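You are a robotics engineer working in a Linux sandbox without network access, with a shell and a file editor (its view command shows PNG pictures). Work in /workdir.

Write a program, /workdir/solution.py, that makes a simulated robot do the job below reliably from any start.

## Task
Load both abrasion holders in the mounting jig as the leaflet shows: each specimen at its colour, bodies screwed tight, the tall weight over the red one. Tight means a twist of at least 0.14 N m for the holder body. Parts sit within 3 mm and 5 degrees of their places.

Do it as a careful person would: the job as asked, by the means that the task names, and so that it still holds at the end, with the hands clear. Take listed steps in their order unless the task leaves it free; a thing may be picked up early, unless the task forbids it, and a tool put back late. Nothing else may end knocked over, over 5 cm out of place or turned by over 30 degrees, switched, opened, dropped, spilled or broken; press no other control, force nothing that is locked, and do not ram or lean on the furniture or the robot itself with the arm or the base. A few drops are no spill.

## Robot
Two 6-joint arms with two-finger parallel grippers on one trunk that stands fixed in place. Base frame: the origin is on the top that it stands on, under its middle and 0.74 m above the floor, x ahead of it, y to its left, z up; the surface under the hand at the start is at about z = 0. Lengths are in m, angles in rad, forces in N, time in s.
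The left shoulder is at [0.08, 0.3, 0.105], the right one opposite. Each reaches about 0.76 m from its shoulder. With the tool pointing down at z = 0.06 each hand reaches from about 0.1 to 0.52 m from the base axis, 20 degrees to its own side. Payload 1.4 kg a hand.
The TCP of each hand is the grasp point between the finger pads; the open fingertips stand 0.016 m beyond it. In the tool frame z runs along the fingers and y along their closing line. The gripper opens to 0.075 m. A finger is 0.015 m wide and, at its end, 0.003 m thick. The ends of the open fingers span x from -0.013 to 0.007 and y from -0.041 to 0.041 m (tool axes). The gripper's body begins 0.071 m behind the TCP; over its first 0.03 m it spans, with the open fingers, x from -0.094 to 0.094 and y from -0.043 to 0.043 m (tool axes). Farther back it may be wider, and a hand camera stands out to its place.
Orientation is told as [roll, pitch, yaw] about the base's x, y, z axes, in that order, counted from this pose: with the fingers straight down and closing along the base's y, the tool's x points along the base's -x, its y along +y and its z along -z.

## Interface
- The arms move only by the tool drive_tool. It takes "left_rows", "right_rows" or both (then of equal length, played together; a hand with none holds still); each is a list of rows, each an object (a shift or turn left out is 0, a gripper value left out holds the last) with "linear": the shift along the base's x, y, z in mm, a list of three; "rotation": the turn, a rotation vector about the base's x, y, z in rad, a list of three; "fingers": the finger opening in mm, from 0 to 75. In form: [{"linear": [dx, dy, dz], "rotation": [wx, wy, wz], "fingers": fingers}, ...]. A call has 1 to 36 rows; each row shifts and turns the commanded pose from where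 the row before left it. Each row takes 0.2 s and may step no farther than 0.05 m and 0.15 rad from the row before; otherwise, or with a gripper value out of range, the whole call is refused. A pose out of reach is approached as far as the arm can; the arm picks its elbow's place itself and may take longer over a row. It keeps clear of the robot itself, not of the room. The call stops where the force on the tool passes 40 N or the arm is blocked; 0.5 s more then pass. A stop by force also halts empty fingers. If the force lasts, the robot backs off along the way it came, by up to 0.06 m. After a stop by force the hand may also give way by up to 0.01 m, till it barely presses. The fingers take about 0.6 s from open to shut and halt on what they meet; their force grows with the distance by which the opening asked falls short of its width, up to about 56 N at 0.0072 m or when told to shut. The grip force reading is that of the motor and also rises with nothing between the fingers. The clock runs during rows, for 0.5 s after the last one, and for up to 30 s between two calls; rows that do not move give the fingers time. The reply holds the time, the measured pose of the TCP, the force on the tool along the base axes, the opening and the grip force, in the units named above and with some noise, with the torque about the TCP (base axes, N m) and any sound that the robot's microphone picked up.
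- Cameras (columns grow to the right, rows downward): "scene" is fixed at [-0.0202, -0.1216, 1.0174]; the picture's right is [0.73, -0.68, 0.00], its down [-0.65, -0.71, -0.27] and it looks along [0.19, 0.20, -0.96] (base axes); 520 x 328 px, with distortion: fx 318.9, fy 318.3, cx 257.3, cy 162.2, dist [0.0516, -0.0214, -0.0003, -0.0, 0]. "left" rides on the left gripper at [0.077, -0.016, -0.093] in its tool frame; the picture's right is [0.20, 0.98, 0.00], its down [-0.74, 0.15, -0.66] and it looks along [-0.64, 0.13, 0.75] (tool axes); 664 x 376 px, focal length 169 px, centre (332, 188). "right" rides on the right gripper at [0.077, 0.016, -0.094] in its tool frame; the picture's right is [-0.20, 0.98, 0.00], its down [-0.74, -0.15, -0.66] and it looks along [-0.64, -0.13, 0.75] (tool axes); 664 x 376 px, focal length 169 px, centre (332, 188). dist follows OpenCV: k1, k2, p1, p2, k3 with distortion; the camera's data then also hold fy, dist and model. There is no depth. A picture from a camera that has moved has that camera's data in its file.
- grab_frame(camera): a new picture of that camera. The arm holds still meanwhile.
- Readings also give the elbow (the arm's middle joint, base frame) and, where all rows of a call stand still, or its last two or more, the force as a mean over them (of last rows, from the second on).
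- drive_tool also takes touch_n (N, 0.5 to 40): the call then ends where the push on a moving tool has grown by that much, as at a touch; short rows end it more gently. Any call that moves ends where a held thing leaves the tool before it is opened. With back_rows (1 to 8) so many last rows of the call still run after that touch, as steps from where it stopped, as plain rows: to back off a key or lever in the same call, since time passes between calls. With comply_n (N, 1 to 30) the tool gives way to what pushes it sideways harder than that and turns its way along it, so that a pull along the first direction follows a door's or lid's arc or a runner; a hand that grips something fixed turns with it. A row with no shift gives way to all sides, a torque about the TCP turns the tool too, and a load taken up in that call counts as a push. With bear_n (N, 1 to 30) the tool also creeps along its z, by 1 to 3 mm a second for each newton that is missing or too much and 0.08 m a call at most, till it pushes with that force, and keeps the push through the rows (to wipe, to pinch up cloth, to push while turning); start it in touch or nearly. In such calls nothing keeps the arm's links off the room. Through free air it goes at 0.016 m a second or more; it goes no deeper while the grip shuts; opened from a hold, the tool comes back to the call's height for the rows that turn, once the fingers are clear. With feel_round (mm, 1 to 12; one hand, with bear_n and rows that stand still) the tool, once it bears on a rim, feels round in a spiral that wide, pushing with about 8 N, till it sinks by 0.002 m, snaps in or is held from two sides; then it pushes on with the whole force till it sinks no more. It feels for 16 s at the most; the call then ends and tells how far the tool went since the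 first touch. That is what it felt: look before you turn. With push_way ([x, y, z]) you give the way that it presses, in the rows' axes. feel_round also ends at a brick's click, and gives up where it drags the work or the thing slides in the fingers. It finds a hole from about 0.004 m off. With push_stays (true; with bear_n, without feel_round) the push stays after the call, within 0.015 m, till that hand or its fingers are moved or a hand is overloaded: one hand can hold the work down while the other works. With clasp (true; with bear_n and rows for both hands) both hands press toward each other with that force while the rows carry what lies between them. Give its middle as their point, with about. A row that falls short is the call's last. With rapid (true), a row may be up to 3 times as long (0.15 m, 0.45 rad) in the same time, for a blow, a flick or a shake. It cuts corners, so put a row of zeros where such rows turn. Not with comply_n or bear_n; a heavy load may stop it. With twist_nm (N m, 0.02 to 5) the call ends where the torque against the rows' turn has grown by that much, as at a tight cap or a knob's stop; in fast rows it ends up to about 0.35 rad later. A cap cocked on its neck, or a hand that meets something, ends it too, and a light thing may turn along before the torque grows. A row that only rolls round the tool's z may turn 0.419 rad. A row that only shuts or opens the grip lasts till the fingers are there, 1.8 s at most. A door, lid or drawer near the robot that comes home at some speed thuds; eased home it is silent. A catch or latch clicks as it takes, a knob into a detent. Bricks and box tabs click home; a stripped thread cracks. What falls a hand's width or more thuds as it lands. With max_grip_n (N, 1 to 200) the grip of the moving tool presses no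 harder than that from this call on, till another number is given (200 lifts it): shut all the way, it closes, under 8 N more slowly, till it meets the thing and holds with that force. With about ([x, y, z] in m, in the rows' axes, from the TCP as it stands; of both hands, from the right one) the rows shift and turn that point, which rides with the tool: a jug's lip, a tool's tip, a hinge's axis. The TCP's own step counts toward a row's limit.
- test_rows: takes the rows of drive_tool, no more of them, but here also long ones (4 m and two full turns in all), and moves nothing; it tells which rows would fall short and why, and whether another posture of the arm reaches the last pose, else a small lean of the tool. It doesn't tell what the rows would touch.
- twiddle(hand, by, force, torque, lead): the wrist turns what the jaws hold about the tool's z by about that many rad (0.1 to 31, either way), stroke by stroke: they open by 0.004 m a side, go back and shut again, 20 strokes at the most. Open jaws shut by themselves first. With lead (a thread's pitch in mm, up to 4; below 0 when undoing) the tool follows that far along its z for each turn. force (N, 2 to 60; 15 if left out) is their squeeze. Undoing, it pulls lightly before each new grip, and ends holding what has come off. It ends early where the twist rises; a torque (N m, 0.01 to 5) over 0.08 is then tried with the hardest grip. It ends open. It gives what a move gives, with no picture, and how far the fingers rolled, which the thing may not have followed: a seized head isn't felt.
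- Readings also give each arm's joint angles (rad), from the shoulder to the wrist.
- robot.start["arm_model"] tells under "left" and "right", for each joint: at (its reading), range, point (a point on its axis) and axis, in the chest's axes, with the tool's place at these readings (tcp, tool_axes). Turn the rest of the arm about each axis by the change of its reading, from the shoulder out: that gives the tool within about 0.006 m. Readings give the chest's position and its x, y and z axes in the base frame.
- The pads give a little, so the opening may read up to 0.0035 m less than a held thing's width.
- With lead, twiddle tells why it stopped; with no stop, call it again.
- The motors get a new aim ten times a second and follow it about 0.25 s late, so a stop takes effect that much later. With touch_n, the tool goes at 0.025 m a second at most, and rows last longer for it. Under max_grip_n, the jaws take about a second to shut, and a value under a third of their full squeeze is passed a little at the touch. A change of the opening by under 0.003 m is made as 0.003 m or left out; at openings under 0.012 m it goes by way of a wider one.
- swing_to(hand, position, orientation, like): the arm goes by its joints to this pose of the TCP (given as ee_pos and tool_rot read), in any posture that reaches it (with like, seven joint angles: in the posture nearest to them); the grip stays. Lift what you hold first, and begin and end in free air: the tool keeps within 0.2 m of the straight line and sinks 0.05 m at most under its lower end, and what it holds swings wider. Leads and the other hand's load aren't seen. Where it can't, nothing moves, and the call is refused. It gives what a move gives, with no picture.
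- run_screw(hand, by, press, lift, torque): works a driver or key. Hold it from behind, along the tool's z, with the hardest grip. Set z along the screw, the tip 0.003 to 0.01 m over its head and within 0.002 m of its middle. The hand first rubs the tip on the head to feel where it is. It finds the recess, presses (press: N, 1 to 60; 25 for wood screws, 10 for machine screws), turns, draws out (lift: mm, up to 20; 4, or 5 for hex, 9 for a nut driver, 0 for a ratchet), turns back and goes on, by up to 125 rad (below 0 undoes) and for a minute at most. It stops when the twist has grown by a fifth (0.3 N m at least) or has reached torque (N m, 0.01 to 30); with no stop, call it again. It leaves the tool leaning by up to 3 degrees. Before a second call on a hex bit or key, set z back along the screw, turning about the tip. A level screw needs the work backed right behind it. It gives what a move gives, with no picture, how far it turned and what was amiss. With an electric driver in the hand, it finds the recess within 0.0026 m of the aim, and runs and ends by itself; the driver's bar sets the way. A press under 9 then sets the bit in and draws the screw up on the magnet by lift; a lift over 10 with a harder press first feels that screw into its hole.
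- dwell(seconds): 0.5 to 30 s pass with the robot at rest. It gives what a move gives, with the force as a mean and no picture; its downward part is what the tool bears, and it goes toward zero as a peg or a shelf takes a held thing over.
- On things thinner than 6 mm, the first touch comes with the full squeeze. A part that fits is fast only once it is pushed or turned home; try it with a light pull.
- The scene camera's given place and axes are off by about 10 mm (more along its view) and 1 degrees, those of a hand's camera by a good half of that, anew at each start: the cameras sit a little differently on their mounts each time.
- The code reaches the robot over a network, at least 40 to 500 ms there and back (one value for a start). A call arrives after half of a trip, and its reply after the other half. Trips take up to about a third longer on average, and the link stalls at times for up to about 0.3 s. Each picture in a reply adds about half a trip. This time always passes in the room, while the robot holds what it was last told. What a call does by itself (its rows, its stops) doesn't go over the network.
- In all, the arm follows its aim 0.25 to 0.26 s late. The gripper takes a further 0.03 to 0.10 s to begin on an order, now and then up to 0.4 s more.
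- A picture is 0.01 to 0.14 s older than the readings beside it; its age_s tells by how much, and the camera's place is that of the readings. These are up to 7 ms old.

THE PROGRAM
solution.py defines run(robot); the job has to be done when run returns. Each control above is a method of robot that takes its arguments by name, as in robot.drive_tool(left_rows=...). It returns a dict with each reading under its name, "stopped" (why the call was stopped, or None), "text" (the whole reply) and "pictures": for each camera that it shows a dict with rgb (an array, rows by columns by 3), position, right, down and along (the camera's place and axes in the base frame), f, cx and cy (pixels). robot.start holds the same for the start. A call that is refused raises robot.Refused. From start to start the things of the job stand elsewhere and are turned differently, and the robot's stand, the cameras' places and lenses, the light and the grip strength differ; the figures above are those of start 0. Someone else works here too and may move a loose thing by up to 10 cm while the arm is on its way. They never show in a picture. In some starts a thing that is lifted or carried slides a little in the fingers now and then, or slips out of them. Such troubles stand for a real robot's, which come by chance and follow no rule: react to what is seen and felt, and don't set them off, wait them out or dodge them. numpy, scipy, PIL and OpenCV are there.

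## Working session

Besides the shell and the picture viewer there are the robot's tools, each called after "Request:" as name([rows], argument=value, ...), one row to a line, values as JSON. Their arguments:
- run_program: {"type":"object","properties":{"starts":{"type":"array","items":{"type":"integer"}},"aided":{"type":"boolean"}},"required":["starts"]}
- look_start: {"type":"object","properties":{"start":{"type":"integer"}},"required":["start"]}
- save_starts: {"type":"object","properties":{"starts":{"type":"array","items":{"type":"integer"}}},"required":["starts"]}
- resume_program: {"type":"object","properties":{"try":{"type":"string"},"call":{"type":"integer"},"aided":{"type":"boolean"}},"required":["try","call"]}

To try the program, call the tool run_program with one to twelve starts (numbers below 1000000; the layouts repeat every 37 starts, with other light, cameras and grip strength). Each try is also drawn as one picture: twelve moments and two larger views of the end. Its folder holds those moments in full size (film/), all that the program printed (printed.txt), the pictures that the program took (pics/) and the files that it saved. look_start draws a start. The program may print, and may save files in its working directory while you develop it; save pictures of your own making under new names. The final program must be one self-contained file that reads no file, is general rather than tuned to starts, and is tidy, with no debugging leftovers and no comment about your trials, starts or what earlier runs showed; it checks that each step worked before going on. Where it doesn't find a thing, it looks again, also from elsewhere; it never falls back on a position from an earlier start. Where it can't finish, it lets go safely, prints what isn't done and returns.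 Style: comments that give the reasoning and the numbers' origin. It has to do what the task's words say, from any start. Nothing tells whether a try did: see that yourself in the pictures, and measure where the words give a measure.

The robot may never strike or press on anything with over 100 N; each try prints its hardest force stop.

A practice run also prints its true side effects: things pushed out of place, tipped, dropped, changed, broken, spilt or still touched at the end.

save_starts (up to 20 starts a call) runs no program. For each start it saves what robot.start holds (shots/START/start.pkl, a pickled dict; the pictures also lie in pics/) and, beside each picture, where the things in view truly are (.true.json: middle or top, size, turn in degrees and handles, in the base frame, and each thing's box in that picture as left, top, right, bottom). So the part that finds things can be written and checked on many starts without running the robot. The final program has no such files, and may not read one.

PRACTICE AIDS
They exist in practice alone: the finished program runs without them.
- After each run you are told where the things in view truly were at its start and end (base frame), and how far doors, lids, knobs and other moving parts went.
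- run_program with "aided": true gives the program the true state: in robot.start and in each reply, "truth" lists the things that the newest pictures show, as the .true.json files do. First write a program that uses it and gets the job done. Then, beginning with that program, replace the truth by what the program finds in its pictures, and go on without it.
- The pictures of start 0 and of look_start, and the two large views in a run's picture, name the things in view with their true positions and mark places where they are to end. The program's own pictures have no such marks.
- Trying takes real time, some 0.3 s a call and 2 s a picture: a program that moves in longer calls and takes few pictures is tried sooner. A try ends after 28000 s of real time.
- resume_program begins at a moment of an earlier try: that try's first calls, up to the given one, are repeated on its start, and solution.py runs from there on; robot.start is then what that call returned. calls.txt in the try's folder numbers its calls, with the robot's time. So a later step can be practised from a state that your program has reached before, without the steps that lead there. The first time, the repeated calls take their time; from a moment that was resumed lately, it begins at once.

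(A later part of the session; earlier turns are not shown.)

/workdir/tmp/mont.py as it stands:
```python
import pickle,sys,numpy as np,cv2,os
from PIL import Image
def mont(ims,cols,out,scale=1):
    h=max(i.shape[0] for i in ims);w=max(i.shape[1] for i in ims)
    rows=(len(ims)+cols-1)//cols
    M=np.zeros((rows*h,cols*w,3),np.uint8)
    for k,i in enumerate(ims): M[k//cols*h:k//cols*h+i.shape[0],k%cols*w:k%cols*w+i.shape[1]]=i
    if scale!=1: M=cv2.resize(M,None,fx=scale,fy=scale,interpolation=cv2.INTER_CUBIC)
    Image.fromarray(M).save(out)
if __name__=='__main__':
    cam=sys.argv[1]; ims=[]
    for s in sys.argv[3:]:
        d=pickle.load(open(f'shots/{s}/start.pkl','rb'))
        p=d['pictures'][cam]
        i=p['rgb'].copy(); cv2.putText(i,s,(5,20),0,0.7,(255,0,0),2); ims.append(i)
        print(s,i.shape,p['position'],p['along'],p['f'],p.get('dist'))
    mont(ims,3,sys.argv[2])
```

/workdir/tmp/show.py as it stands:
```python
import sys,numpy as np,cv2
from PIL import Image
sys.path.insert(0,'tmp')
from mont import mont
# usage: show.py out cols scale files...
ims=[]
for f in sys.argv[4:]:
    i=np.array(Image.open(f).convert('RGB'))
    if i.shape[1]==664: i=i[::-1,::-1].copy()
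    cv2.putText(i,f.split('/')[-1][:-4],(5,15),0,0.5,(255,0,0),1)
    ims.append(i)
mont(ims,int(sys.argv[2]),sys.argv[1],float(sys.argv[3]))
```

```bash
cd /workdir; cmp solution.py tmp/solution_061.py; ls runs/061_start209/pics | grep png | tail -50 | tr '\n' ' '; echo; sed -n 255,300p runs/061_start209/calls.txt | tr '\n' ';'
```

```text
236_left.png 239_left.png 243_left.png 245_left.png 247_left.png 252_left.png 262_left.png 264_left.png 266_left.png 269_left.png 272_left.png 275_left.png 277_left.png 283_left.png 288_left.png 298_left.png 300_left.png 302_left.png 305_left.png 306_left.png 310_left.png 319_left.png 322_left.png 325_left.png 328_left.png 335_right.png 338_right.png 341_right.png 345_right.png 351_left.png 354_left.png 357_left.png 360_left.png 366_right.png 369_right.png 372_right.png 375_right.png 381_left.png 384_left.png 387_left.png 390_left.png 393_left.png 396_left.png 402_right.png 405_right.png 408_right.png 411_right.png 414_right.png 417_right.png 420_right.png 
255 498.8 s drive_tool;256 500.3 s test_rows;257 501.2 s test_rows;258 504.2 s drive_tool;259 504.7 s grab_frame;260 507.4 s drive_tool;261 507.9 s grab_frame;262 510.2 s drive_tool;263 510.6 s grab_frame;264 513.0 s drive_tool;265 514.9 s drive_tool;266 515.4 s grab_frame;267 516.4 s grab_frame;268 519.9 s drive_tool;269 521.6 s drive_tool;270 524.0 s drive_tool;271 524.6 s grab_frame;272 526.0 s test_rows;273 529.5 s drive_tool;274 531.3 s drive_tool;275 533.7 s drive_tool;276 534.9 s swing_to;277 536.3 s test_rows;278 539.1 s drive_tool;279 539.6 s grab_frame;280 540.5 s test_rows;281 543.9 s drive_tool;282 544.4 s grab_frame;283 545.4 s test_rows;284 550.2 s drive_tool;285 550.7 s grab_frame;286 551.8 s test_rows;287 555.4 s drive_tool;288 555.9 s grab_frame;289 586.6 s test_rows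;290 590.6 s drive_tool;291 591.5 s test_rows;292 599.7 s drive_tool;293 601.5 s drive_tool;294 602.0 s grab_frame;295 603.3 s test_rows;296 606.6 s drive_tool;297 607.2 s grab_frame;298 608.4 s test_rows;299 613.2 s drive_tool;300 613.6 s grab_frame;
```

View /workdir/runs/061_start209/film.png

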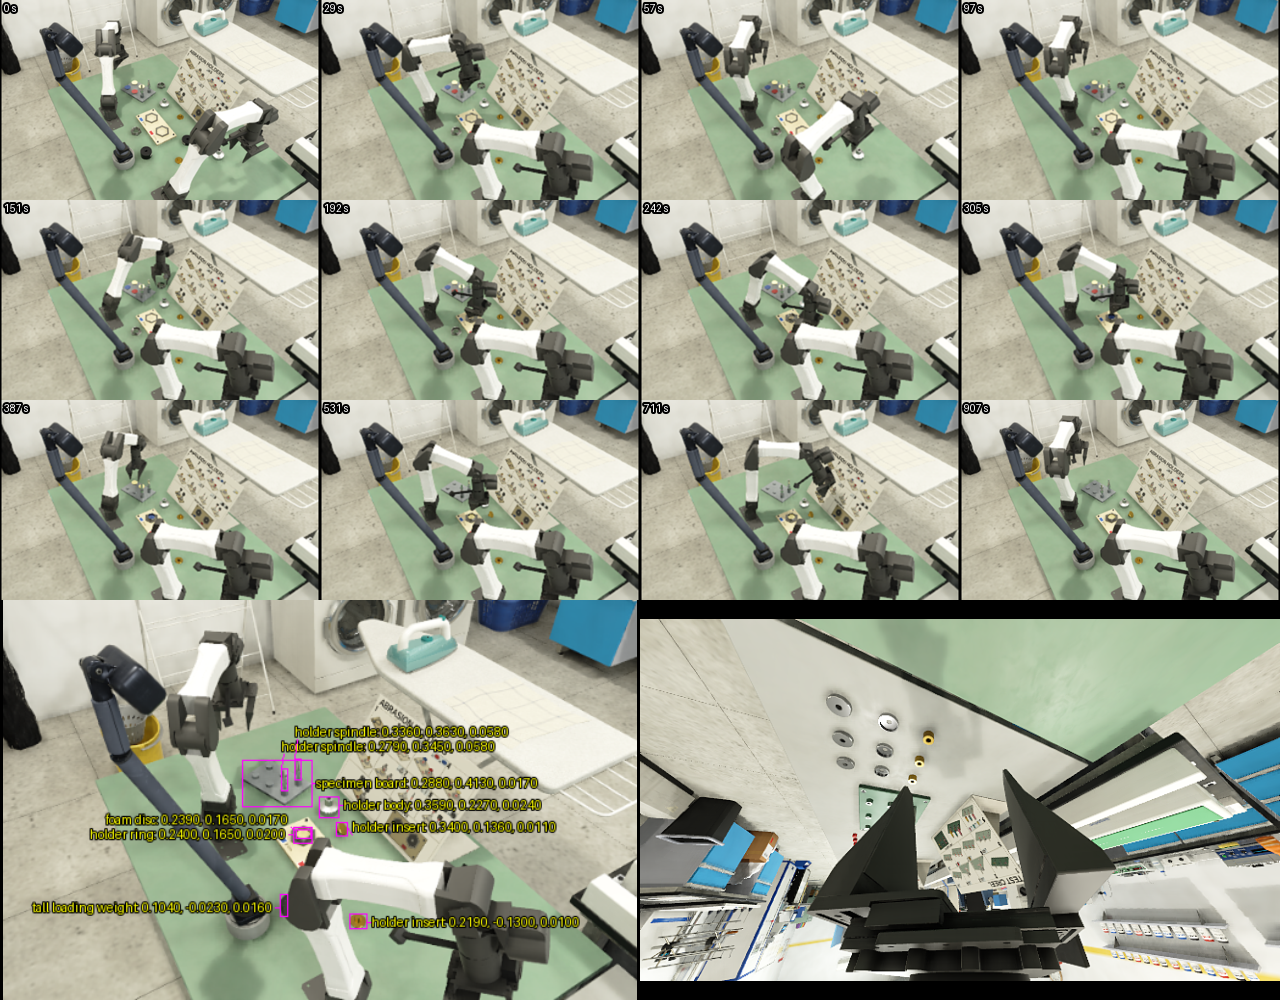

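```bash
cd /workdir && cat src/d_scene.py
```

```text
from c_vision import *  # dev


# ---------------------------------------------------------------------------- the scene

VERBOSE = False  # dev
LOOSE = ("ring", "ring", "insert", "insert", "body", "body", "low weight", "tall weight")
# Where the two coloured patches lie on the jig (labels) and the board (specimens), and their area.
PATCHES = {"jig": (np.array([[-75, -44, 12], [35, -44, 12]]) * MM, 355e-6),
           "board": (np.array([[-60, -30, 22], [0, -30, 22]]) * MM, 1130e-6)}
# The share of a shape's edges that usually matches in a right fit; wrong fits reach half of it.
USUAL = {"jig": 0.6, "board": 0.52, "specimen": 0.6, "foam": 0.6, "ring": 0.4, "insert": 0.48,
         "body": 0.5, "spindle": 0.27, "low weight": 0.62, "tall weight": 0.62}


def lying(spread, yaw=0.0):
    """The uncertainty of a thing that lies flat on its parent."""
    return [spread, spread, 0, 0, 0, yaw]


class Scene:
    """All things of the job, and the ways to find them in pictures."""

    def __init__(self, belief, arms):
        self.belief, self.arms = belief, arms
        self.jig, self.board, self.leaflet = (Thing(kind, belief) for kind in ("jig", "board", "leaflet"))
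        self.specimens, self.foams, self.spindles = (
            [Thing(kind, belief) for _ in range(2)] for kind in ("specimen", "foam", "spindle"))
        self.loose = [Thing(kind, belief) for kind in LOOSE]
        self.probe = Thing("ring", belief)
        self.colours = {}       # for the jig and the board: which colour lies first along x
        self.bare = np.zeros((0, 3))    # places that have been seen to be bare table

    def things(self):
        every = (self.jig, self.board, self.leaflet, *self.specimens, *self.foams, *self.spindles, *self.loose)
        return [thing for thing in every if thing.parent]

    def gaps(self, points):
        """How far the points are from the nearest thing that isn't in a hand."""
        frames = {thing: thing.frame() for thing in self.things() if thing.parent not in self.arms}
        return np.min([thing.shape.distance((points - f.p) @ f.R) for thing, f in frames.items()], 0)

    def doubts(self, view, thing):
        """What may have changed unnoticed, ever more of it: entries of the belief, and by how much."""
        hexagonal, flexed = thing.kind == "ring", [(view.arm.drift, 4 * view.arm.DRIFT)]
        if thing is self.jig:                   # it is screwed down, so the arm has flexed
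            return flexed
        if thing is self.board:                 # pushed, or moved by someone
            return [(thing.entries, lying(0.005, 0.05)), (thing.entries, lying(0.06, 0.25))]
        if thing.parent in self.arms:           # slid or swung between the pads
            if self.gaps(thing.frame().p[None]).min() < 0.012:
                return []       # the rim of its seat, just under it, would pass for it
            # A lean toward the camera looks much like a shift, so it is the last thing assumed.
            return [(thing.entries, [0.003, 0.0003, 0.003, 0, 0.01, 0.15 * hexagonal]),
                    (thing.entries, [0.008, 0.0005, 0.008, 0.01, 0.2, 0.15 * hexagonal])]
        if thing.parent is self.belief:
            return [(thing.entries, lying(0.008, 0.25 * hexagonal))]
        if thing.kind == "spindle":             # it leans by up to 4 degrees in its sleeve
            return [(thing.entries, [0.001, 0.001, 0, 0.04, 0.04, 0])]
        if thing.parent is self.jig:
            return []       # it has no play to speak of, and the pocket's rim would pass for a shifted ring
        # A disc may have been nudged on its pedestal, but an unchecked camera is more likely off.
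        unchecked = thing.parent is self.board and not view.placed
        return unchecked * flexed + [(thing.entries, lying(0.002))]

    def locate(self, view, thing):
        """Fit a thing to a picture; tell whether it was seen, or None if too little of it is in view.

        The belief is only loosened where that explains the picture clearly better.
        """
        enough = 90 if thing in (self.jig, self.board) else 25
        fit, before = view.fit(thing, self.things()), self.belief.copy()
        if fit.points < enough:
            return None
        rating, chosen = fit.quality / USUAL[thing.kind] * (fit.shift < 6), before
        if VERBOSE: print("      fit", thing.kind, "%.2f %d %.1f" % (rating, fit.points, fit.shift))  # dev
        clearly = 0.3 if thing.parent in self.arms else 0.15
        for level, (entries, sigma) in enumerate(self.doubts(view, thing)):
            # What a spindle mirrors passes for a thinner spindle, so a fit that will do is kept.
            if rating < (0.62 if level or thing.kind == "spindle" else 1.1):
                self.belief.loosen(entries, sigma)
                wide = view.fit(thing, self.things())
                if wide.quality / USUAL[thing.kind] > max(rating + clearly, 0.75) and wide.points >= enough:
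                    fit, rating, chosen = wide, wide.quality / USUAL[thing.kind], self.belief.copy()
                    print("      WIDE", level, thing.kind, "%.2f %d %.1f" % (rating, fit.points, fit.shift))  # dev
                self.belief.restore(before)
        if rating > 0.62:
            self.belief.restore(chosen)
            view.accept(fit)
            view.placed |= thing in (self.jig, self.board)
        return bool(rating > 0.62)

    def share(self, view, colour, place, radius):
        """The share of a level patch that has that colour, or None if it is mostly hidden."""
        points = np.vstack([ring_of(radius * k, 0, 12) for k in (0.5, 1)]) + place
        others = [thing for thing in self.things() if np.linalg.norm((thing.frame().p - place)[:2]) > 0.01]
        points = points[view.visible(points, others)]
        return sample(view.mask(colour), view.pixels(points)[None]).mean() if len(points) >= 16 else None

    def forget_gone(self, view):
        """Forget the parts near the camera in whose place the bare table shows; tell whether any."""
        gone = []
        for part in self.loose:
            if part.parent is self.belief and np.linalg.norm(part.frame().p - view.camera().p) < 0.35:
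                odd = self.share(view, "odd", part.frame().p + 0.004 * UP, 0.018)
                if odd is not None and odd < 0.25 and not self.locate(view, part):
                    gone.append(part)
        for part in gone:
            part.forget()
        return gone

    def recall(self, view):
        """Place an earlier picture's camera anew, by the jig and the board where it shows them."""
        self.belief.reset(view.arm.drift, view.arm.DRIFT)
        return [self.locate(view, thing) for thing in (self.jig, self.board) if thing.parent]

    def find_plate(self, plate, views):
        """Find the jig or the board by its blue and red patch; return the picture that shows it."""
        marks, area = PATCHES[plate.kind]
        pairs = []
        for view in views:
            blues, reds = ([s for s in view.spots(c) if 0.15 < s[2] / area < 2.5] for c in ("blue", "red"))
            pairs += [(view, blue, red) for blue in blues for red in reds
                      if 0.65 < np.linalg.norm(blue[1] - red[1]) / np.linalg.norm(marks[1] - marks[0]) < 1.4]
        pairs.sort(key=lambda pair: np.linalg.norm(pair[1][1] + pair[2][1] - 2 * pair[0].camera().p))
        known, before = plate.parent, self.belief.copy()
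        for view, blue, red in pairs[:12]:
            for colours, spots in ((("blue", "red"), (blue, red)), (("red", "blue"), (red, blue))):
                self.belief.reset(view.arm.drift, view.arm.DRIFT)
                if not known:
                    way = spots[1][1] - spots[0][1]
                    R = about_z(np.arctan2(way[1], way[0]))
                    plate.put(self.belief, (spots[0][1] - R @ marks[0]) * [1, 1, 0], R, lying(0.1, 0.3))
                for mark, spot in zip(marks, spots):
                    view.pin(plate, mark, spot[0])
                self.belief.loosen(plate.entries, lying(0 if known else 0.002, 0 if known else 0.02))
                if self.locate(view, plate):
                    self.colours[plate] = colours
                    return view
                self.belief.restore(before)
        plate.parent = known
        return None

    def stock_board(self):
        """The discs lie on 20 mm high pedestals in a 60 mm grid; the spindles stand in sleeves."""
        for i in range(2):
            self.specimens[i].put(self.board, [0.06 * i - 0.06, -0.03, 0.02], np.eye(3), lying(0.001))
            self.foams[i].put(self.board, [0.06 * i - 0.06, 0.03, 0.02], np.eye(3), lying(0.001))
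            self.specimens[i].colour, self.foams[i].colour = self.colours[self.board][i], "yellow"
            self.spindles[i].put(self.board, [0.062, 0.06 * i - 0.03, 0.01], np.eye(3), [4e-4, 4e-4, 0, 0.01, 0.01, 0])
        for part in (*self.specimens, *self.foams, *self.spindles):
            part.rack = self.board, part.p

    def find_leaflet(self, views):
        """Find the leaflet's stand behind the jig: its face hides the table, and green lies round it."""
        along = np.linspace(-0.2, 0.2, 9)
        face = [(x, -0.0965 + z * 0.364, z) for x in along for z in (0.008, 0.03)]
        face += [(x, -0.0965 + z * 0.364, z) for x in (-0.2, 0.2) for z in (0.06, 0.1, 0.15)]
        around = [(x, y, 0) for x in along for y in (-0.105, -0.125)]
        around += [(x, y, 0) for x in (-0.22, -0.24, 0.22, 0.24) for y in (-0.095, -0.085)]
        points = np.array(face + around)
        sign = np.r_[-np.ones(len(face)), np.ones(len(around))]
        jig = self.jig.frame()
        best = np.array([0, 0.3, 0])
        for span, count in (((0.3, 0.16, 0.36), (25, 17, 9)), ((0.025, 0.02, 0.09), (9, 9, 9))):
            changes = np.meshgrid(*(np.linspace(-s, s, n) for s, n in zip(span, count)))
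            poses = best + np.stack(changes, -1).reshape(-1, 3)      # x, y and yaw in the jig's frame
            at = (points @ np.swapaxes(about_z(poses[:, 2]), 1, 2) + poses[:, None] * [1, 1, 0]) @ jig.R.T + jig.p
            total, seen = 0, 0
            for view in views:
                pixels = view.pixels(at)
                total = total + sample((2 * view.mask("table") - 1) * view.free(), pixels)
                seen = seen + sample(view.free(), pixels)
            score = (total / (seen + 1) * sign).mean(1)
            best = poses[score.argmax()]
        self.leaflet.put(self.belief, jig.p + jig.R @ (best * [1, 1, 0]), jig.R @ about_z(best[2]), [0] * 6)
        return score.max()

    def odd_places(self, views):
        """Places of about a part's size that differ from the table in all pictures that show them."""
        cell = 0.004
        x, y = np.meshgrid(np.arange(-0.08, 0.76, cell), np.arange(-0.76, 0.76, cell), indexing="ij")
        grid = np.dstack([x, y, np.full(x.shape, 0.008)])
        total, weight = np.zeros(x.shape, np.float32), np.zeros(x.shape, np.float32)
        for view in views:
            camera = view.camera()
            distance = np.linalg.norm(grid - camera.p, axis=2)
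            seen = distance < 0.62
            seen[seen] = view.visible(grid[seen], self.things())
            sharpness = seen * camera.p[2] / distance ** 3
            total += sharpness * sample(view.mask("odd"), view.pixels(grid))
            weight += sharpness
        # The mast's foot, the arms' base plates and the leaflet's rim are no parts.
        weight *= (np.hypot(x, y) > 0.075) & (x > 0)
        for arm in self.arms:
            weight *= (np.abs(grid - arm.footing().p)[..., :2] > [0.045, 0.11]).any(2)
        room = np.ones(x.shape)
        for thing in (self.leaflet, self.jig, self.board):
            if thing.parent:
                frame = thing.frame()
                distance = thing.shape.distance((grid * [1, 1, 0.5] - frame.p) @ frame.R)
                room = np.minimum(room, distance - 0.006 * (thing is self.leaflet))
        weight *= room > 0.006
        known = (weight > 0).astype(np.float32)
        odd = total / (weight + 1e-6) * known

        def share(inner, outer):
            radius = np.hypot(*np.mgrid[-16:17, -16:17]) * cell
            kernel = ((radius >= inner) & (radius < outer)).astype(np.float32)
            count = cv2.filter2D(known, -1, kernel, borderType=cv2.BORDER_CONSTANT)
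            return cv2.filter2D(odd, -1, kernel, borderType=cv2.BORDER_CONSTANT) / (count + 0.15 * kernel.sum())

        inside, outside = share(0, 0.024), share(0.034, 0.06)
        bare = (cv2.erode(known, np.ones((17, 17))) > 0) & (share(0, 0.045) < 0.08)
        self.bare = np.unique(np.vstack([self.bare, grid[::10, ::10][bare[::10, ::10]] * [1, 1, 0]]), axis=0)
        score = cv2.GaussianBlur(inside - 0.6 * outside, (0, 0), 1)
        peaks = (score == cv2.dilate(score, np.ones((9, 9)))) & (score > 0.2) & (outside < 0.5) & (room > 0.012)
        return (grid[peaks] * [1, 1, 0])[np.argsort(-score[peaks])][:24]

    def rate(self, kind, p, R, sigma, views, least=1):
        """How well a part of that kind near that pose explains the pictures (1 is usual), and its frame."""
        probe, before = self.probe, self.belief.copy()
        probe.kind, probe.shape = kind, SHAPES[kind]
        probe.put(self.belief, p, R, sigma)
        showing = [v for v in views if v.visible(ring_of(0.025, 0.02, 8) + p, self.things()).sum() >= 6]
        qualities = []
        for view in sorted(showing, key=lambda view: np.linalg.norm(view.camera().p - p))[:3]:
            if view.posture is not view.arm.posture:
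                self.belief.reset(view.arm.drift, view.arm.DRIFT)
            fit = view.fit(probe, self.things())
            qualities.append(fit.quality / USUAL[kind] * min(1, fit.points / 45))
            if qualities[-1] > 0.5:
                view.accept(fit)
            elif max(qualities) < 0.3:
                break
        frame = probe.frame()
        self.belief.restore(before)
        return sum(qualities) / max(len(qualities), least), frame

    def find_parts(self, views):
        """Look for the missing parts that no hand has had yet; each place goes to the kind that fits best."""
        wanted = [part for part in self.loose if not part.parent and not part.rack]
        finds, kinds = [], dict.fromkeys(part.kind for part in wanted)
        for place in self.odd_places(views) if kinds else ():
            rated = {kind: self.rate(kind, place, np.eye(3), lying(0.009, 0.4 * (kind == "ring")), views)
                     for kind in kinds}
            kind = max(rated, key=lambda k: rated[k][0])
            finds.append((rated[kind][0], kind, rated[kind][1]))
        for rating, kind, frame in sorted(finds, key=lambda find: -find[0]):
            missing = [part for part in wanted if part.kind == kind and not part.parent]
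            apart = all(np.linalg.norm(part.frame().p - frame.p) > 0.035 for part in self.loose if part.parent)
            if rating > 0.5: print("   find", kind, round(rating, 2), frame.p.round(3), bool(missing and apart))  # dev
            if rating > 0.65 and missing and apart:
                missing[0].put(self.belief, frame.p, frame.R, lying(0.004, 0.25 if kind == "ring" else 0))

    def landing(self, places):
        """These places, raised onto whatever is there."""
        heights = np.arange(0, 0.05, 0.001)
        columns = places[:, None] * [1, 1, 0] + np.outer(heights, UP)
        filled = self.gaps(columns.reshape(-1, 3)).reshape(len(places), -1) < 0.0005
        return np.c_[places[:, :2], (filled * heights).max(1)]

    def find_fallen(self, part, views, seats, detour, enough):
        """Look for a part that has slipped out, level or leaning: where it stood, in these seats and along its way."""
        rack = part.rack[0].frame()
        seats = [rack.p + rack.R @ part.rack[1], *seats]
        ends = np.array([seats[0], part.last_place]) * [1, 1, 0]
        grid = np.mgrid[0:0.75:0.03, -0.75:0.75:0.03, 0:1].reshape(3, -1).T
        grid = grid[np.linalg.norm(grid[:, None] - ends, axis=2).sum(1) < np.linalg.norm(ends[1] - ends[0]) + detour]
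        others = np.array([thing.frame().p for thing in self.things() if thing.kind not in (*PATCHES, "leaflet")])
        wiped, finds = [view.without(self.things()) for view in views], []

        def rate(p, R, sigma, pictures):
            return self.rate(part.kind, p, R, sigma, [v for v in pictures if np.linalg.norm(v.camera().p - p) < 0.4], 2)

        for i, place in enumerate([*seats, *self.landing(np.vstack([grid, self.odd_places(views)]))]):
            spread, pictures = (0.003, views) if i < len(seats) else (0.011, wiped)
            for lean, rise in ((0, 0), (0.25, 0.005)):
                sigma = np.array([spread, spread, 0.001 + rise, lean, lean, 0.4 * (part.kind == "ring")])
                rating, (p, R, _) = rate(place + rise * UP, np.eye(3), sigma, pictures)
                # Out of its seats, it neither floats nor is one of the parts that are known.
                rests = -0.003 < (p - self.landing(p[None]))[0, 2] < 0.003 + 3 * rise
                alone = np.hypot(*(others - p).T[:2]).min() > 0.015
                if rating > 0.33 and R[2, 2] > 0.75 and (i < len(seats) or rests and alone):
                    # Wiping has taken some of its own edges too, so the whole pictures judge the pose.
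                    sigma = np.minimum(sigma, [0.002, 0.002, 0.002, 0.06, 0.06, 0.1])
                    rating, (p, R, _) = rate(p, R, sigma, views)
                    if part.colour:
                        shares = [self.share(view, part.colour, p + 0.005 * UP, 0.008) for view in views]
                        rating *= np.mean([share for share in shares if share is not None] or 0) > 0.4
                    finds.append((rating - 0.3 * lean, p, R, sigma))
        finds.sort(key=lambda find: -find[0])  # dev
        for k, f in enumerate(finds[:40]):  # dev
            if f[0] > 0.5 and all(np.linalg.norm(f[1] - g[1]) > 0.01 for g in finds[:k]): print("   fallen", part.kind, round(f[0], 2), f[1], round(np.degrees(np.arccos(f[2][2, 2]))))  # dev
        rating, *pose = max(finds, key=lambda find: find[0], default=[0])
        if rating > enough:
            part.put(self.belief, *pose)
```

```bash
cd /workdir && P=runs/061_start209/pics; python tmp/show.py tmp/v.png 2 1.0 $P/310_left.png $P/319_left.png $P/322_left.png $P/325_left.png $P/328_left.png $P/351_left.png
```

```text
(no output)
```

View /workdir/tmp/v.png

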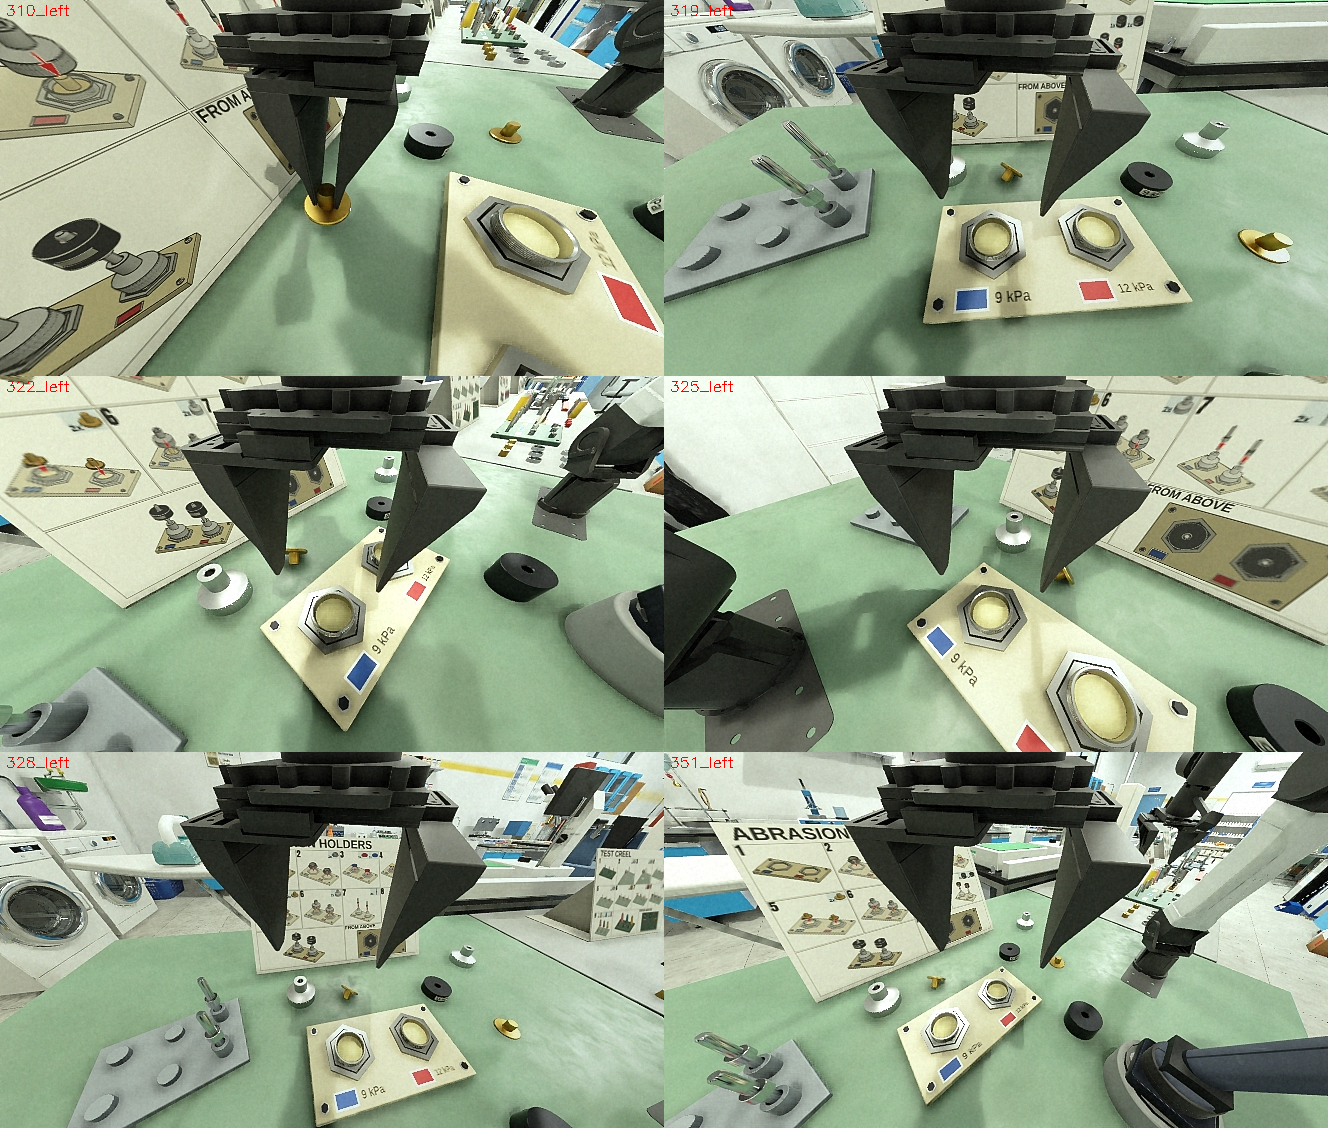

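```bash
cd /workdir && cat src/b_shapes.py src/c_vision.py
```

```text
from a_base import *  # dev


# ---------------------------------------------------------------------------- shapes

def ring_of(radius, z, n, centre=(0, 0), phase=0.0):
    a = phase + np.arange(n) * 2 * np.pi / n
    return np.c_[centre[0] + radius * np.cos(a), centre[1] + radius * np.sin(a), np.full(n, float(z))]


def hexagon(flats, z, centre=(0, 0)):
    """Corners of a hexagon that wide across its flats, one of them along y."""
    return ring_of(flats / np.sqrt(3), z, 6, centre, np.pi / 6)


def rectangle(length, width, z, centre=(0, 0)):
    corners = np.array([[-1, -1], [1, -1], [1, 1], [-1, 1]]) * [length / 2, width / 2] + centre
    return np.c_[corners, np.full(4, float(z))]


def faces(*corners):
    """The planes (normal, offset) that bound the convex hull of corners given in mm."""
    return np.unique(ConvexHull(np.vstack(corners) * MM).equations.round(6), axis=0)


class Shape:
    """The edges that a thing shows and the convex pieces, some with a hole, that it fills (mm)."""

    def __init__(self):
        self.points, self.ways = np.zeros((0, 3)), np.zeros((0, 3))
        self.walls, self.pieces, self.corners = [], [], np.zeros((0, 3))

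    def edge(self, points, ways):
        self.points = np.vstack([self.points, points * MM])
        self.ways = np.vstack([self.ways, np.broadcast_to(unit(ways), points.shape)])

    def line(self, a, b, n):
        a, b = np.array(a, float), np.array(b, float)
        self.edge(a + np.outer((np.arange(n) + 1) / (n + 1), b - a), b - a)

    def outline(self, corners, counts):
        for i, corner in enumerate(corners):
            self.line(corners[i - 1], corner, counts[i % len(counts)])

    def circle(self, radius, z, n, centre=(0, 0)):
        self.edge(ring_of(radius, z, n, centre), ring_of(1, 0, n, phase=np.pi / 2))

    def piece(self, *corners, hole=None):
        self.pieces.append((faces(*corners), hole))
        self.corners = np.vstack([self.corners, np.vstack(corners) * MM])

    def lathe(self, outside, bore=(), centre=(0, 0), n=36):
        """A turned part from its outer and inner profile, each a list of (radius, height)."""
        for radius, z in (*outside, *bore):
            self.circle(radius, z, n if radius > 13 else n // 2, centre)
        hole = None
        if bore:
            radius, bottom = max(bore)[0], min(z for _, z in bore)
            hole = faces(ring_of(radius, bottom - 0.5, 20, centre), ring_of(radius, 200, 20, centre))
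        for (r0, z0), (r1, z1) in zip(outside, outside[1:]):
            if z1 > z0:
                self.piece(ring_of(r0, z0, 20, centre), ring_of(r1, z1, 20, centre), hole=hole)
            if z1 > z0 + 5:
                self.walls.append(np.array([*centre, r0, z0, r1, z1]) * MM)
        return self

    def edges_from(self, eye):
        """Points on the edges and their directions, with the round walls' outlines seen from eye."""
        points, ways = [self.points], [self.ways]
        for x, y, r0, z0, r1, z1 in self.walls:
            dx, dy = eye[0] - x, eye[1] - y
            cosine = (r0 + (r1 - r0) * (eye[2] - z0) / (z1 - z0)) / np.hypot(dx, dy)
            if abs(cosine) < 0.9:
                along = np.linspace(0.15, 0.85, 3 + int((z1 - z0 + 0.0013) / 0.004))
                for a in np.arctan2(dy, dx) + np.arccos(cosine) * np.array([-1, 1]):
                    low, high = (np.array([x + r * np.cos(a), y + r * np.sin(a), z]) for r, z in ((r0, z0), (r1, z1)))
                    points.append(low + np.outer(along, high - low))
                    ways.append(np.tile(unit(high - low), (len(along), 1)))
        return np.vstack(points), np.vstack(ways)

    def distance(self, points):
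        """How far the points are from the shape, at least."""
        return np.min([(points @ planes[:, :3].T + planes[:, 3]).max(-1) for planes, _ in self.pieces], 0)

    def hides(self, points, eye, grow):
        """Which points the shape, grown by so much, hides from the eye."""
        low, high = self.corners.min(0), self.corners.max(0)
        rays, middle = unit(eye - points), (low + high) / 2 - points
        passing = middle - rays * (middle * rays).sum(1, keepdims=True).clip(0)
        near = np.linalg.norm(passing, axis=1) < np.linalg.norm(high - low) / 2 + 0.002
        if not near.any():
            return near
        points = points[near]

        def span(planes, grow):
            depth = points @ planes[:, :3].T + planes[:, 3] - grow
            rate = (eye - points) @ planes[:, :3].T
            at = -depth / np.where(np.abs(rate) < 1e-9, 1e-9, rate)
            return np.where(rate <= -1e-9, at, 0).max(1).clip(0), np.where(rate > -1e-9, at, 1).min(1).clip(max=1)

        hidden = np.zeros(len(points), bool)
        for planes, hole in self.pieces:
            enter, leave = span(planes, grow)
            hit = enter < leave
            if hole is not None and hit.any():
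                free_from, free_to = span(hole, -grow)
                hit &= (enter < free_from) | (leave > free_to)
            hidden |= hit
        near[near] = hidden
        return near


# All sizes are in mm, measured in close pictures of the hand cameras. A thing's origin is the
# middle of its underside; x runs along the jig and the board, y away from the robot.

def jig_shape():
    """A plate with two hexagonal pockets, a label before each, and four screws."""
    jig = Shape()
    jig.piece(rectangle(230, 115.8, 0), rectangle(230, 115.8, 11))
    for z in (0, 11):
        jig.outline(rectangle(230, 115.8, z), (14, 28))
    for x in (-55, 55):
        at = (x, 8)
        jig.piece(hexagon(66, 11, at), hexagon(66, 16.8, at), hole=faces(hexagon(53.6, 0, at), hexagon(53.6, 99, at)))
        for flats in (53.6, 66):
            for z in (11, 16.8):
                jig.outline(hexagon(flats, z, at), (4,))
        jig.outline(rectangle(25.8, 13.8, 12.1, (x - 20, -44)), (3, 6))
        for y in (-46.1, 46.1):
            jig.circle(4.3, 14.3, 6, (np.sign(x) * 103.2, y))
    return jig


def board_shape():
    """A plate with two sleeves for the spindles and four pedestals for the discs."""
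    board = Shape()
    board.piece(rectangle(180, 120, 0), rectangle(180, 120, 8.5))
    for z in (0, 8.5):
        board.outline(rectangle(180, 120, z), (16, 24))
    for y in (-30, 30):
        board.lathe([(10.8, 8.5), (10.8, 33.4)], [(6.3, 33.4)], centre=(62, y), n=16)
        for x in (-60, 0):
            board.piece(ring_of(10, 8.5, 12, (x, y)), ring_of(10, 20, 12, (x, y)))
    return board


def ring_shape():
    """A threaded collar on a hexagon, with a lip inside that carries the specimen."""
    ring = Shape().lathe([(22.4, 5.9), (22.4, 15.2)], [(19.6, 14.7), (19.6, 1.6), (14.3, 1.6)])
    ring.piece(hexagon(50.1, 0), hexagon(50.1, 5.9), hole=ring.pieces[0][1])
    for z in (0, 5.9):
        ring.outline(hexagon(50.1, z), (6,))
    return ring


def spindle_shape():
    """A shaft with a collar. Its lower end mirrors the ground, and a dark bore would pass for it."""
    spindle = Shape().lathe([(4.9, 0), (4.9, 39.8), (8.5, 39.8), (8.5, 54), (4.9, 54), (4.9, 91.2), (3.3, 95)])
    above = spindle.points[:, 2] > 0
    spindle.points, spindle.ways = spindle.points[above], spindle.ways[above]
    return spindle


def finger_shape(side):
    """A finger in the tool's axes, with its pad at y = 0: it grows thicker and wider upward."""
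    finger = Shape()
    levels = [np.array([(6.5, 0, z), (6.5, side * thick, z), (far, side * thick, z), (far, 0, z)])
              for z, thick, far in ((16, 2.6, -5.9), (-10.9, 7.4, -25.9), (-50, 23.7, -55), (-71, 27, -45))]
    for low, high in zip(levels, levels[1:]):
        finger.piece(low, high)
    for corner, level, n in ((1, 0, 12), (1, 1, 16), (3, 0, 12), (3, 1, 12)):
        finger.line(levels[level][corner], levels[level + 1][corner], n)
    finger.line(levels[0][0], levels[0][3], 5)
    finger.line(levels[0][0], levels[0][1], 2)
    return finger


def block(*corners):
    shape = Shape()
    shape.piece(*corners)
    return shape


SHAPES = {
    "jig": jig_shape(),
    "board": board_shape(),
    "leaflet": block(rectangle(420, 193, 0), rectangle(420, 6, 265)),
    "ring": ring_shape(),
    "specimen": Shape().lathe([(18.7, 0), (18.7, 2)]),
    "foam": Shape().lathe([(18.7, 0), (18.7, 3)]),
    "insert": Shape().lathe([(18.5, 0), (18.5, 3.5), (7.35, 3.5), (7.35, 15.3), (6.5, 20)]),
    "body": Shape().lathe([(27.6, 0), (27.6, 18.3), (11.95, 26.3), (11.95, 48)], [(5.3, 46.8)]),
    "spindle": spindle_shape(),
    "low weight": Shape().lathe([(26.8, 0), (26.8, 19.6)], [(6.2, 18.2)]),
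    "tall weight": Shape().lathe([(26.8, 0), (26.8, 30.7)], [(6.2, 29.3)]),
    ("finger", 1): finger_shape(1),
    ("finger", -1): finger_shape(-1),
    "palm": block(rectangle(80, 125, -62, (-25, 0)), rectangle(100, 125, -140, (-25, 0))),
}
from b_shapes import *  # dev


# ---------------------------------------------------------------------------- things and pictures

class Thing:
    """A shape at a pose in its parent's frame: on the table, on another thing or in a hand."""

    def __init__(self, kind, belief):
        self.kind, self.shape, self.belief = kind, SHAPES[kind], belief
        self.entries = belief.add([0] * 6)
        self.swell = belief.add([0])
        self.parent, self.last_place = None, np.array([0.3, 0, 0])      # not found yet
        self.colour = None      # only the discs have one of their own
        self.rack = None        # what it is or was taken from, and where it stood on that

    def put(self, parent, p, R, sigma):
        self.parent, self.p, self.R = parent, np.array(p, float), R
        self.belief.reset(self.entries, sigma)
        # Blur and glare move edges by about 0.3 mm, so the thing looks too large or too small,
        # and that must not be taken for its distance.
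        self.belief.reset(self.swell, [0.0008 / np.ptp(self.shape.corners, axis=0).max()])

    def forget(self):
        self.parent, self.last_place = None, self.frame().p * [1, 1, 0]

    def hand_over(self, parent, sigma):
        """Leave the thing where it is, but let it belong to another frame from now on."""
        own, new = self.frame(), parent.frame()
        self.put(parent, (own.p - new.p) @ new.R, new.R.T @ own.R, sigma)

    def frame(self, posture=None):
        return attach(self.parent.frame(posture), self.p, self.R, self.entries, self.belief)


class HandPart:
    """A finger (side 1 or -1) or the gripper's body (side 0)."""

    def __init__(self, arm, side):
        self.parent, self.side = arm, side
        self.kind = ("finger", side) if side else "palm"
        self.shape, self.swell = SHAPES[self.kind], []

    def frame(self, posture):
        tool = self.parent.frame(posture)
        return tool._replace(p=tool.p + tool.R[:, 1] * self.side * posture.opening / 2)


def sample(image, pixels, how=cv2.INTER_LINEAR, border=cv2.BORDER_CONSTANT):
    pixels = pixels.astype(np.float32).clip(-999, 9999)
    return cv2.remap(image, pixels[..., 0], pixels[..., 1], how, borderMode=border)


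Fit = namedtuple("Fit", "quality points shift gain step spread")
NO_FIT = Fit(0.0, 0, 0.0, None, None, None)


class View:
    """A hand camera's picture, and the fitting of known shapes to its edges."""

    def __init__(self, picture, posture):
        self.posture, self.arm, self.belief = posture, posture.arm, posture.arm.belief
        self.focal = picture["f"]
        self.centre = np.array([picture["cx"], picture["cy"]]) - 0.5    # pixel middles are whole numbers
        self.image = cv2.GaussianBlur(picture["rgb"].astype(np.float32), (0, 0), 0.6)
        self.size = np.array(self.image.shape[1::-1])
        self.hand = [HandPart(self.arm, side) for side in (1, -1, 0)]
        self.layers = {}
        self.placed = False     # whether the jig or the board has shown where the camera is

    def camera(self):
        return self.arm.camera(self.posture)

    def project(self, local):
        return local[..., :2] / np.maximum(local[..., 2:], 0.005) * self.focal + self.centre

    def pixels(self, points):
        camera = self.camera()
        return self.project((points - camera.p) @ camera.R)

    def on_level(self, pixel, z):
        """Where a pixel's ray meets the height z, and the area (m2) that the pixel covers there."""
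        camera = self.camera()
        ray = camera.R @ np.append((pixel - self.centre) / self.focal, 1)
        depth = (camera.p[2] - z) / max(-ray[2], 1e-3)
        return camera.p + depth * ray, (depth / self.focal) ** 2 / max(-ray[2], 1e-3)

    def pin(self, thing, point, pixel):
        """Tell the belief that this point of the thing shows at that pixel."""
        camera, frame = self.camera(), thing.frame(self.posture)
        at = frame.p + frame.R @ point
        local = (at - camera.p) @ camera.R
        pull = np.c_[np.eye(2), -local[:2] / local[2]] @ camera.R.T * self.focal / local[2]
        self.belief.measure(np.c_[pull, np.cross(at, pull)] @ (frame.J - camera.J), pixel - self.project(local), 1.5)

    def tints(self):
        """Logarithms of red over green, blue over green and brightness, less those of the table.

        Taking the green table as the reference removes the camera's colour cast and exposure.
        """
        if "tints" not in self.layers:
            r, g, b = np.log(self.image + 12).transpose(2, 0, 1)
            tints = np.dstack([r - g, b - g, (r + g + b) / 3])
            near = tints[:self.size[1] // 2:3, ::3].reshape(-1, 3)      # the half that looks down
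            green = (near[:, :2] < -0.06).all(1)
            table = np.median(near[green], 0) if green.sum() > 300 else np.array([-0.2, -0.2, 5.0])
            self.layers["tints"] = (tints - table).astype(np.float32)
        return self.layers["tints"]

    def mask(self, colour):
        """Which pixels have that colour; the limits lie about halfway between the colours."""
        if colour not in self.layers:
            red, blue, light = self.tints().transpose(2, 0, 1)
            if colour == "table":
                mask = (red + blue < 0.2) & (np.abs(red - blue) < 0.13) & (light > -1.1)
            elif colour == "odd":
                # Chrome mirrors the table's colour, but it isn't as even as the table.
                rough = cv2.morphologyEx(light, cv2.MORPH_GRADIENT, np.ones((3, 3))) > 0.2
                mask = rough | (self.mask("table") == 0)
            elif colour == "red":
                mask = (red > 0.5) & (red - blue > 0.25) & (blue > -0.02)
            elif colour == "blue":
                mask = (blue > 0.3) & (blue - red > 0.23)
            else:       # the foam's yellow, which is so bright that it often burns out
                mask = (red > 0.08) & (red < 0.45) & (red - blue > 0.13) | (self.image[..., :2] > 240).all(2)
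            self.layers[colour] = mask.astype(np.float32)
        return self.layers[colour]

    def free(self):
        """Which pixels the hand leaves free."""
        if "free" not in self.layers:
            camera = self.camera()
            pixels = np.stack(np.meshgrid(*(np.arange(2, n, 4) for n in self.size)), -1)
            rays = np.dstack([(pixels - self.centre) / self.focal, np.ones(pixels.shape[:2])])
            free = self.visible(camera.p + 0.5 * rays.reshape(-1, 3) @ camera.R.T, ()).reshape(pixels.shape[:2])
            self.layers["free"] = cv2.resize(free.astype(np.float32), tuple(self.size), interpolation=cv2.INTER_NEAREST)
        return self.layers["free"]

    def spots(self, colour):
        """Middle pixel, place and area of each patch of a colour, taken as lying 15 mm high."""
        mask = self.mask(colour)
        _, _, stats, middles = cv2.connectedComponentsWithStats(mask.astype(np.uint8))
        found = []
        for count, pixel in zip(stats[1:, cv2.CC_STAT_AREA], middles[1:]):
            place, area = self.on_level(pixel, 0.015)
            if count >= 6 and np.linalg.norm(place - self.camera().p) < 0.6:
                found.append((pixel, place, area * count))
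        return found

    def ways(self, blur):
        """Thin edges as (cos, sin) of twice their normal's angle: clutter cancels when blurred."""
        if 0 not in self.layers:
            gx, gy = (cv2.Scharr(self.image, -1, dx, 1 - dx) / 32 for dx in (1, 0))
            xx, yy, xy = (cv2.GaussianBlur((a * b).mean(2), (0, 0), 0.5) for a, b in ((gx, gx), (gy, gy), (gx, gy)))
            power = xx + yy + 1e-3
            crest = power / cv2.dilate(power, np.ones((3, 3)))
            # Chrome against the table and black on black give weak edges, so all edges that
            # stand out from the grain count alike.
            grain = max(4 * np.median(power), 4.0)
            self.layers[0] = np.dstack([xx - yy, 2 * xy]) * (crest / (power + grain))[..., None]
        if blur not in self.layers:
            self.layers[blur] = cv2.GaussianBlur(self.layers[0], (0, 0), blur)
        return self.layers[blur]

    def visible(self, points, others, own=None, camera=None):
        """Which points (table frame) lie in the picture, hidden by neither the hand nor the things."""
        camera = camera or self.camera()
        local = (points - camera.p) @ camera.R
        pixels = self.project(local)
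        seen = (local[:, 2] > 0.02) & (pixels > 3).all(1) & (pixels < self.size - 4).all(1)
        for other in (*self.hand, *others):
            if other is not own and seen.any():
                frame = other.frame(self.posture)
                seen[seen] = ~other.shape.hides((points[seen] - frame.p) @ frame.R, (camera.p - frame.p) @ frame.R,
                                                0.001 if other in self.hand else 0.0005)
        return seen

    def edges(self, thing, frame, camera, others):
        """The thing's visible edge points and their directions, in the camera's axes."""
        eye = (camera.p - frame.p) @ frame.R
        points, ways = thing.shape.edges_from(eye)
        keep = ~thing.shape.hides(points, eye, -0.0002)
        points, ways = points[keep] @ frame.R.T + frame.p, ways[keep] @ frame.R.T
        keep = self.visible(points, others, thing, camera)
        nearer = self.belief.x[thing.swell].sum() * self.middle(thing, frame, camera)
        return (points[keep] - camera.p) @ camera.R - nearer, ways[keep] @ camera.R

    def without(self, things):
        """A copy in which the edges of these things are wiped out, so that they pass for no other's."""
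        self.ways(0)
        view = copy.copy(self)
        view.layers = {0: self.layers[0].copy()}
        for thing in things:
            points, ways = self.edges(thing, thing.frame(self.posture), self.camera(), things)
            ends = self.project(np.stack([points - 0.004 * ways, points + 0.004 * ways], 1))
            cv2.polylines(view.layers[0], ends.round().astype(np.int32), False, (0, 0), 2)
        return view

    def middle(self, thing, frame, camera):
        return (frame.p + frame.R @ thing.shape.corners.mean(0) - camera.p) @ camera.R

    def normals(self, points, ways):
        return unit(np.cross(points, ways)[..., :2])

    def agreement(self, points, normals, blur):
        """How well the picture's edges follow the model's, point by point (1 at the most)."""
        doubled = np.stack([normals[..., 0] ** 2 - normals[..., 1] ** 2, 2 * normals[..., 0] * normals[..., 1]], -1)
        return (sample(self.ways(blur), self.project(points)) * doubled).sum(-1)

    def offsets(self, pixels, normals, reach):
        """The distance (px) along each normal to the best edge within reach, and its weight."""
        steps = np.arange(-reach - 1, reach + 1.1, 0.25)
        line = pixels[:, None] + steps[:, None] * normals[:, None]
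        beside = normals[:, None, ::-1] * [0.8, -0.8]
        profile = np.mean([sample(self.image, line + k * beside, cv2.INTER_CUBIC, cv2.BORDER_REPLICATE)
                           for k in (-1, 0, 1)], 0)
        slope, steps = np.linalg.norm(profile[:, 6:] - profile[:, :-6], axis=2), steps[4:-4]
        before, at, after = slope[:, :-2], slope[:, 1:-1], slope[:, 2:]
        worth = np.sqrt(at) * ((at >= before) & (at > after)) * np.exp(-0.5 * (steps / reach) ** 2)
        best = np.arange(len(pixels)), worth.argmax(1)
        bend = np.minimum(before[best] - 2 * at[best] + after[best], -1e-6)
        weight = (worth[best] > 0) * at[best] ** 2 / (at[best] ** 2 + 20 ** 2)
        return steps[best[1]] + (0.125 * (before[best] - after[best]) / bend).clip(-0.25, 0.25), weight

    def fit(self, thing, others=()):
        """Search the poses that the belief allows for the one at which the thing's edges match.

        The pose relative to the camera is written as six standard deviations (step), so that the
        same search serves a thing on the table, a thing in the fingers and an uncalibrated camera.
        """
        camera, frame = self.camera(), thing.frame(self.posture)
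        points, ways = self.edges(thing, frame, camera, others)
        if len(points) < 15:
            return NO_FIT
        pivot = points.mean(0)
        pivot_at = camera.p + camera.R @ pivot
        J = np.linalg.solve(twists(pivot_at, camera.R), frame.J - camera.J)
        J[:3, thing.swell] -= self.middle(thing, frame, camera)[:, None]
        # The added floor stands for the errors of the shapes, which no number of pictures removes.
        root = np.linalg.cholesky(J @ self.belief.P @ J.T + np.diag([1e-4] * 3 + [7e-4] * 3) ** 2)

        def moved(points, ways, step):
            motion = step @ root.T
            Rt = np.swapaxes(turn(motion[..., 3:]), -1, -2)
            return (points - pivot) @ Rt + pivot + motion[..., None, :3], ways @ Rt

        def slopes(points, normals):
            pull = np.c_[normals, -(normals * points[:, :2]).sum(1) / points[:, 2]] * self.focal / points[:, 2:]
            return np.c_[pull, np.cross(points - pivot, pull)] @ root

        def refine(points, ways, step):
            for reach in (2.5, 2, 1.5, 1.25, 1.25):
                at, along = moved(points, ways, step)
                normals = self.normals(at, along)
                miss, weight = self.offsets(self.project(at), normals, reach)
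                # Neighbouring points err alike: all of them count as 60 points of 0.35 px at most.
                weight *= min(1, 60 / len(at)) / 0.35 ** 2
                A, change = slopes(at, normals), np.zeros(6)
                for _ in range(3):
                    robust = weight / (1 + ((miss - A @ change) / (0.35 * reach)) ** 2)
                    information = np.eye(6) + A.T @ (A * robust[:, None])
                    change = np.linalg.solve(information, A.T @ (robust * miss) - step)
                step = step + change
            at, along = moved(points, ways, step)
            quality = self.agreement(at[None], self.normals(at, along), 0.4).mean()
            return quality - 0.002 * step @ step, quality, step, information

        # Coarse to fine: keep the best poses and scatter new ones round them, ever closer.
        A = slopes(points, self.normals(points, ways))
        sizes, directions = np.linalg.eigh(A.T @ A / len(A))
        sizes = np.sqrt(sizes.clip(1e-9))       # px per standard deviation
        few = np.linspace(0, len(points) - 1, min(len(points), 140)).astype(int)
        random, beam = np.random.default_rng(0), np.zeros((1, 6))
        scatter = 1.4 * np.ones(6)
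        count = int(np.clip(60 * np.prod(1 + sizes / 1.5), 200, 4000))
        for blur in (8, 5, 3, 2, 1.3, 0.8):
            if blur <= max(0.5 * sizes.max(), 0.8):
                steps = beam[np.arange(count) % len(beam)]
                steps[len(beam):] += (random.standard_normal((count - len(beam), 6)) * scatter) @ directions.T
                at, along = moved(points[few], ways[few], steps)
                score = self.agreement(at, self.normals(at, along), blur).mean(1) * max(blur, 1)
                beam = steps[np.argsort(0.002 * (steps ** 2).sum(1) - score)[:count // 25]]
                scatter = np.minimum(0.7 * blur / sizes, 0.5)
        starts = [beam[0]]
        for step in beam:
            if len(starts) < 3 and all(np.sqrt(np.mean((A @ (step - s)) ** 2)) > 1.2 for s in starts):
                starts.append(step)
        step = max((refine(points, ways, s) for s in starts), key=lambda result: result[0])[2]

        if np.abs(A @ step).max() > 3:      # far from the guess, other edges are in sight
            motion = root @ step
            back = turn(-motion[3:])
            shifted = camera._replace(p=pivot_at - camera.R @ back @ (pivot + motion[:3]), R=camera.R @ back)
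            points, ways = self.edges(thing, frame, shifted, others)
            if len(points) < 15:
                return NO_FIT
            points, ways = (points - pivot - motion[:3]) @ back.T + pivot, ways @ back.T
        _, quality, step, information = refine(points, ways, step)
        gain = np.linalg.solve(root, J @ self.belief.P).T
        return Fit(quality, len(points), np.linalg.norm(step), gain, step, np.linalg.inv(information))

    def accept(self, fit):
        self.belief.x += fit.gain @ fit.step
        self.belief.P -= fit.gain @ (np.eye(6) - fit.spread) @ fit.gain.T
```

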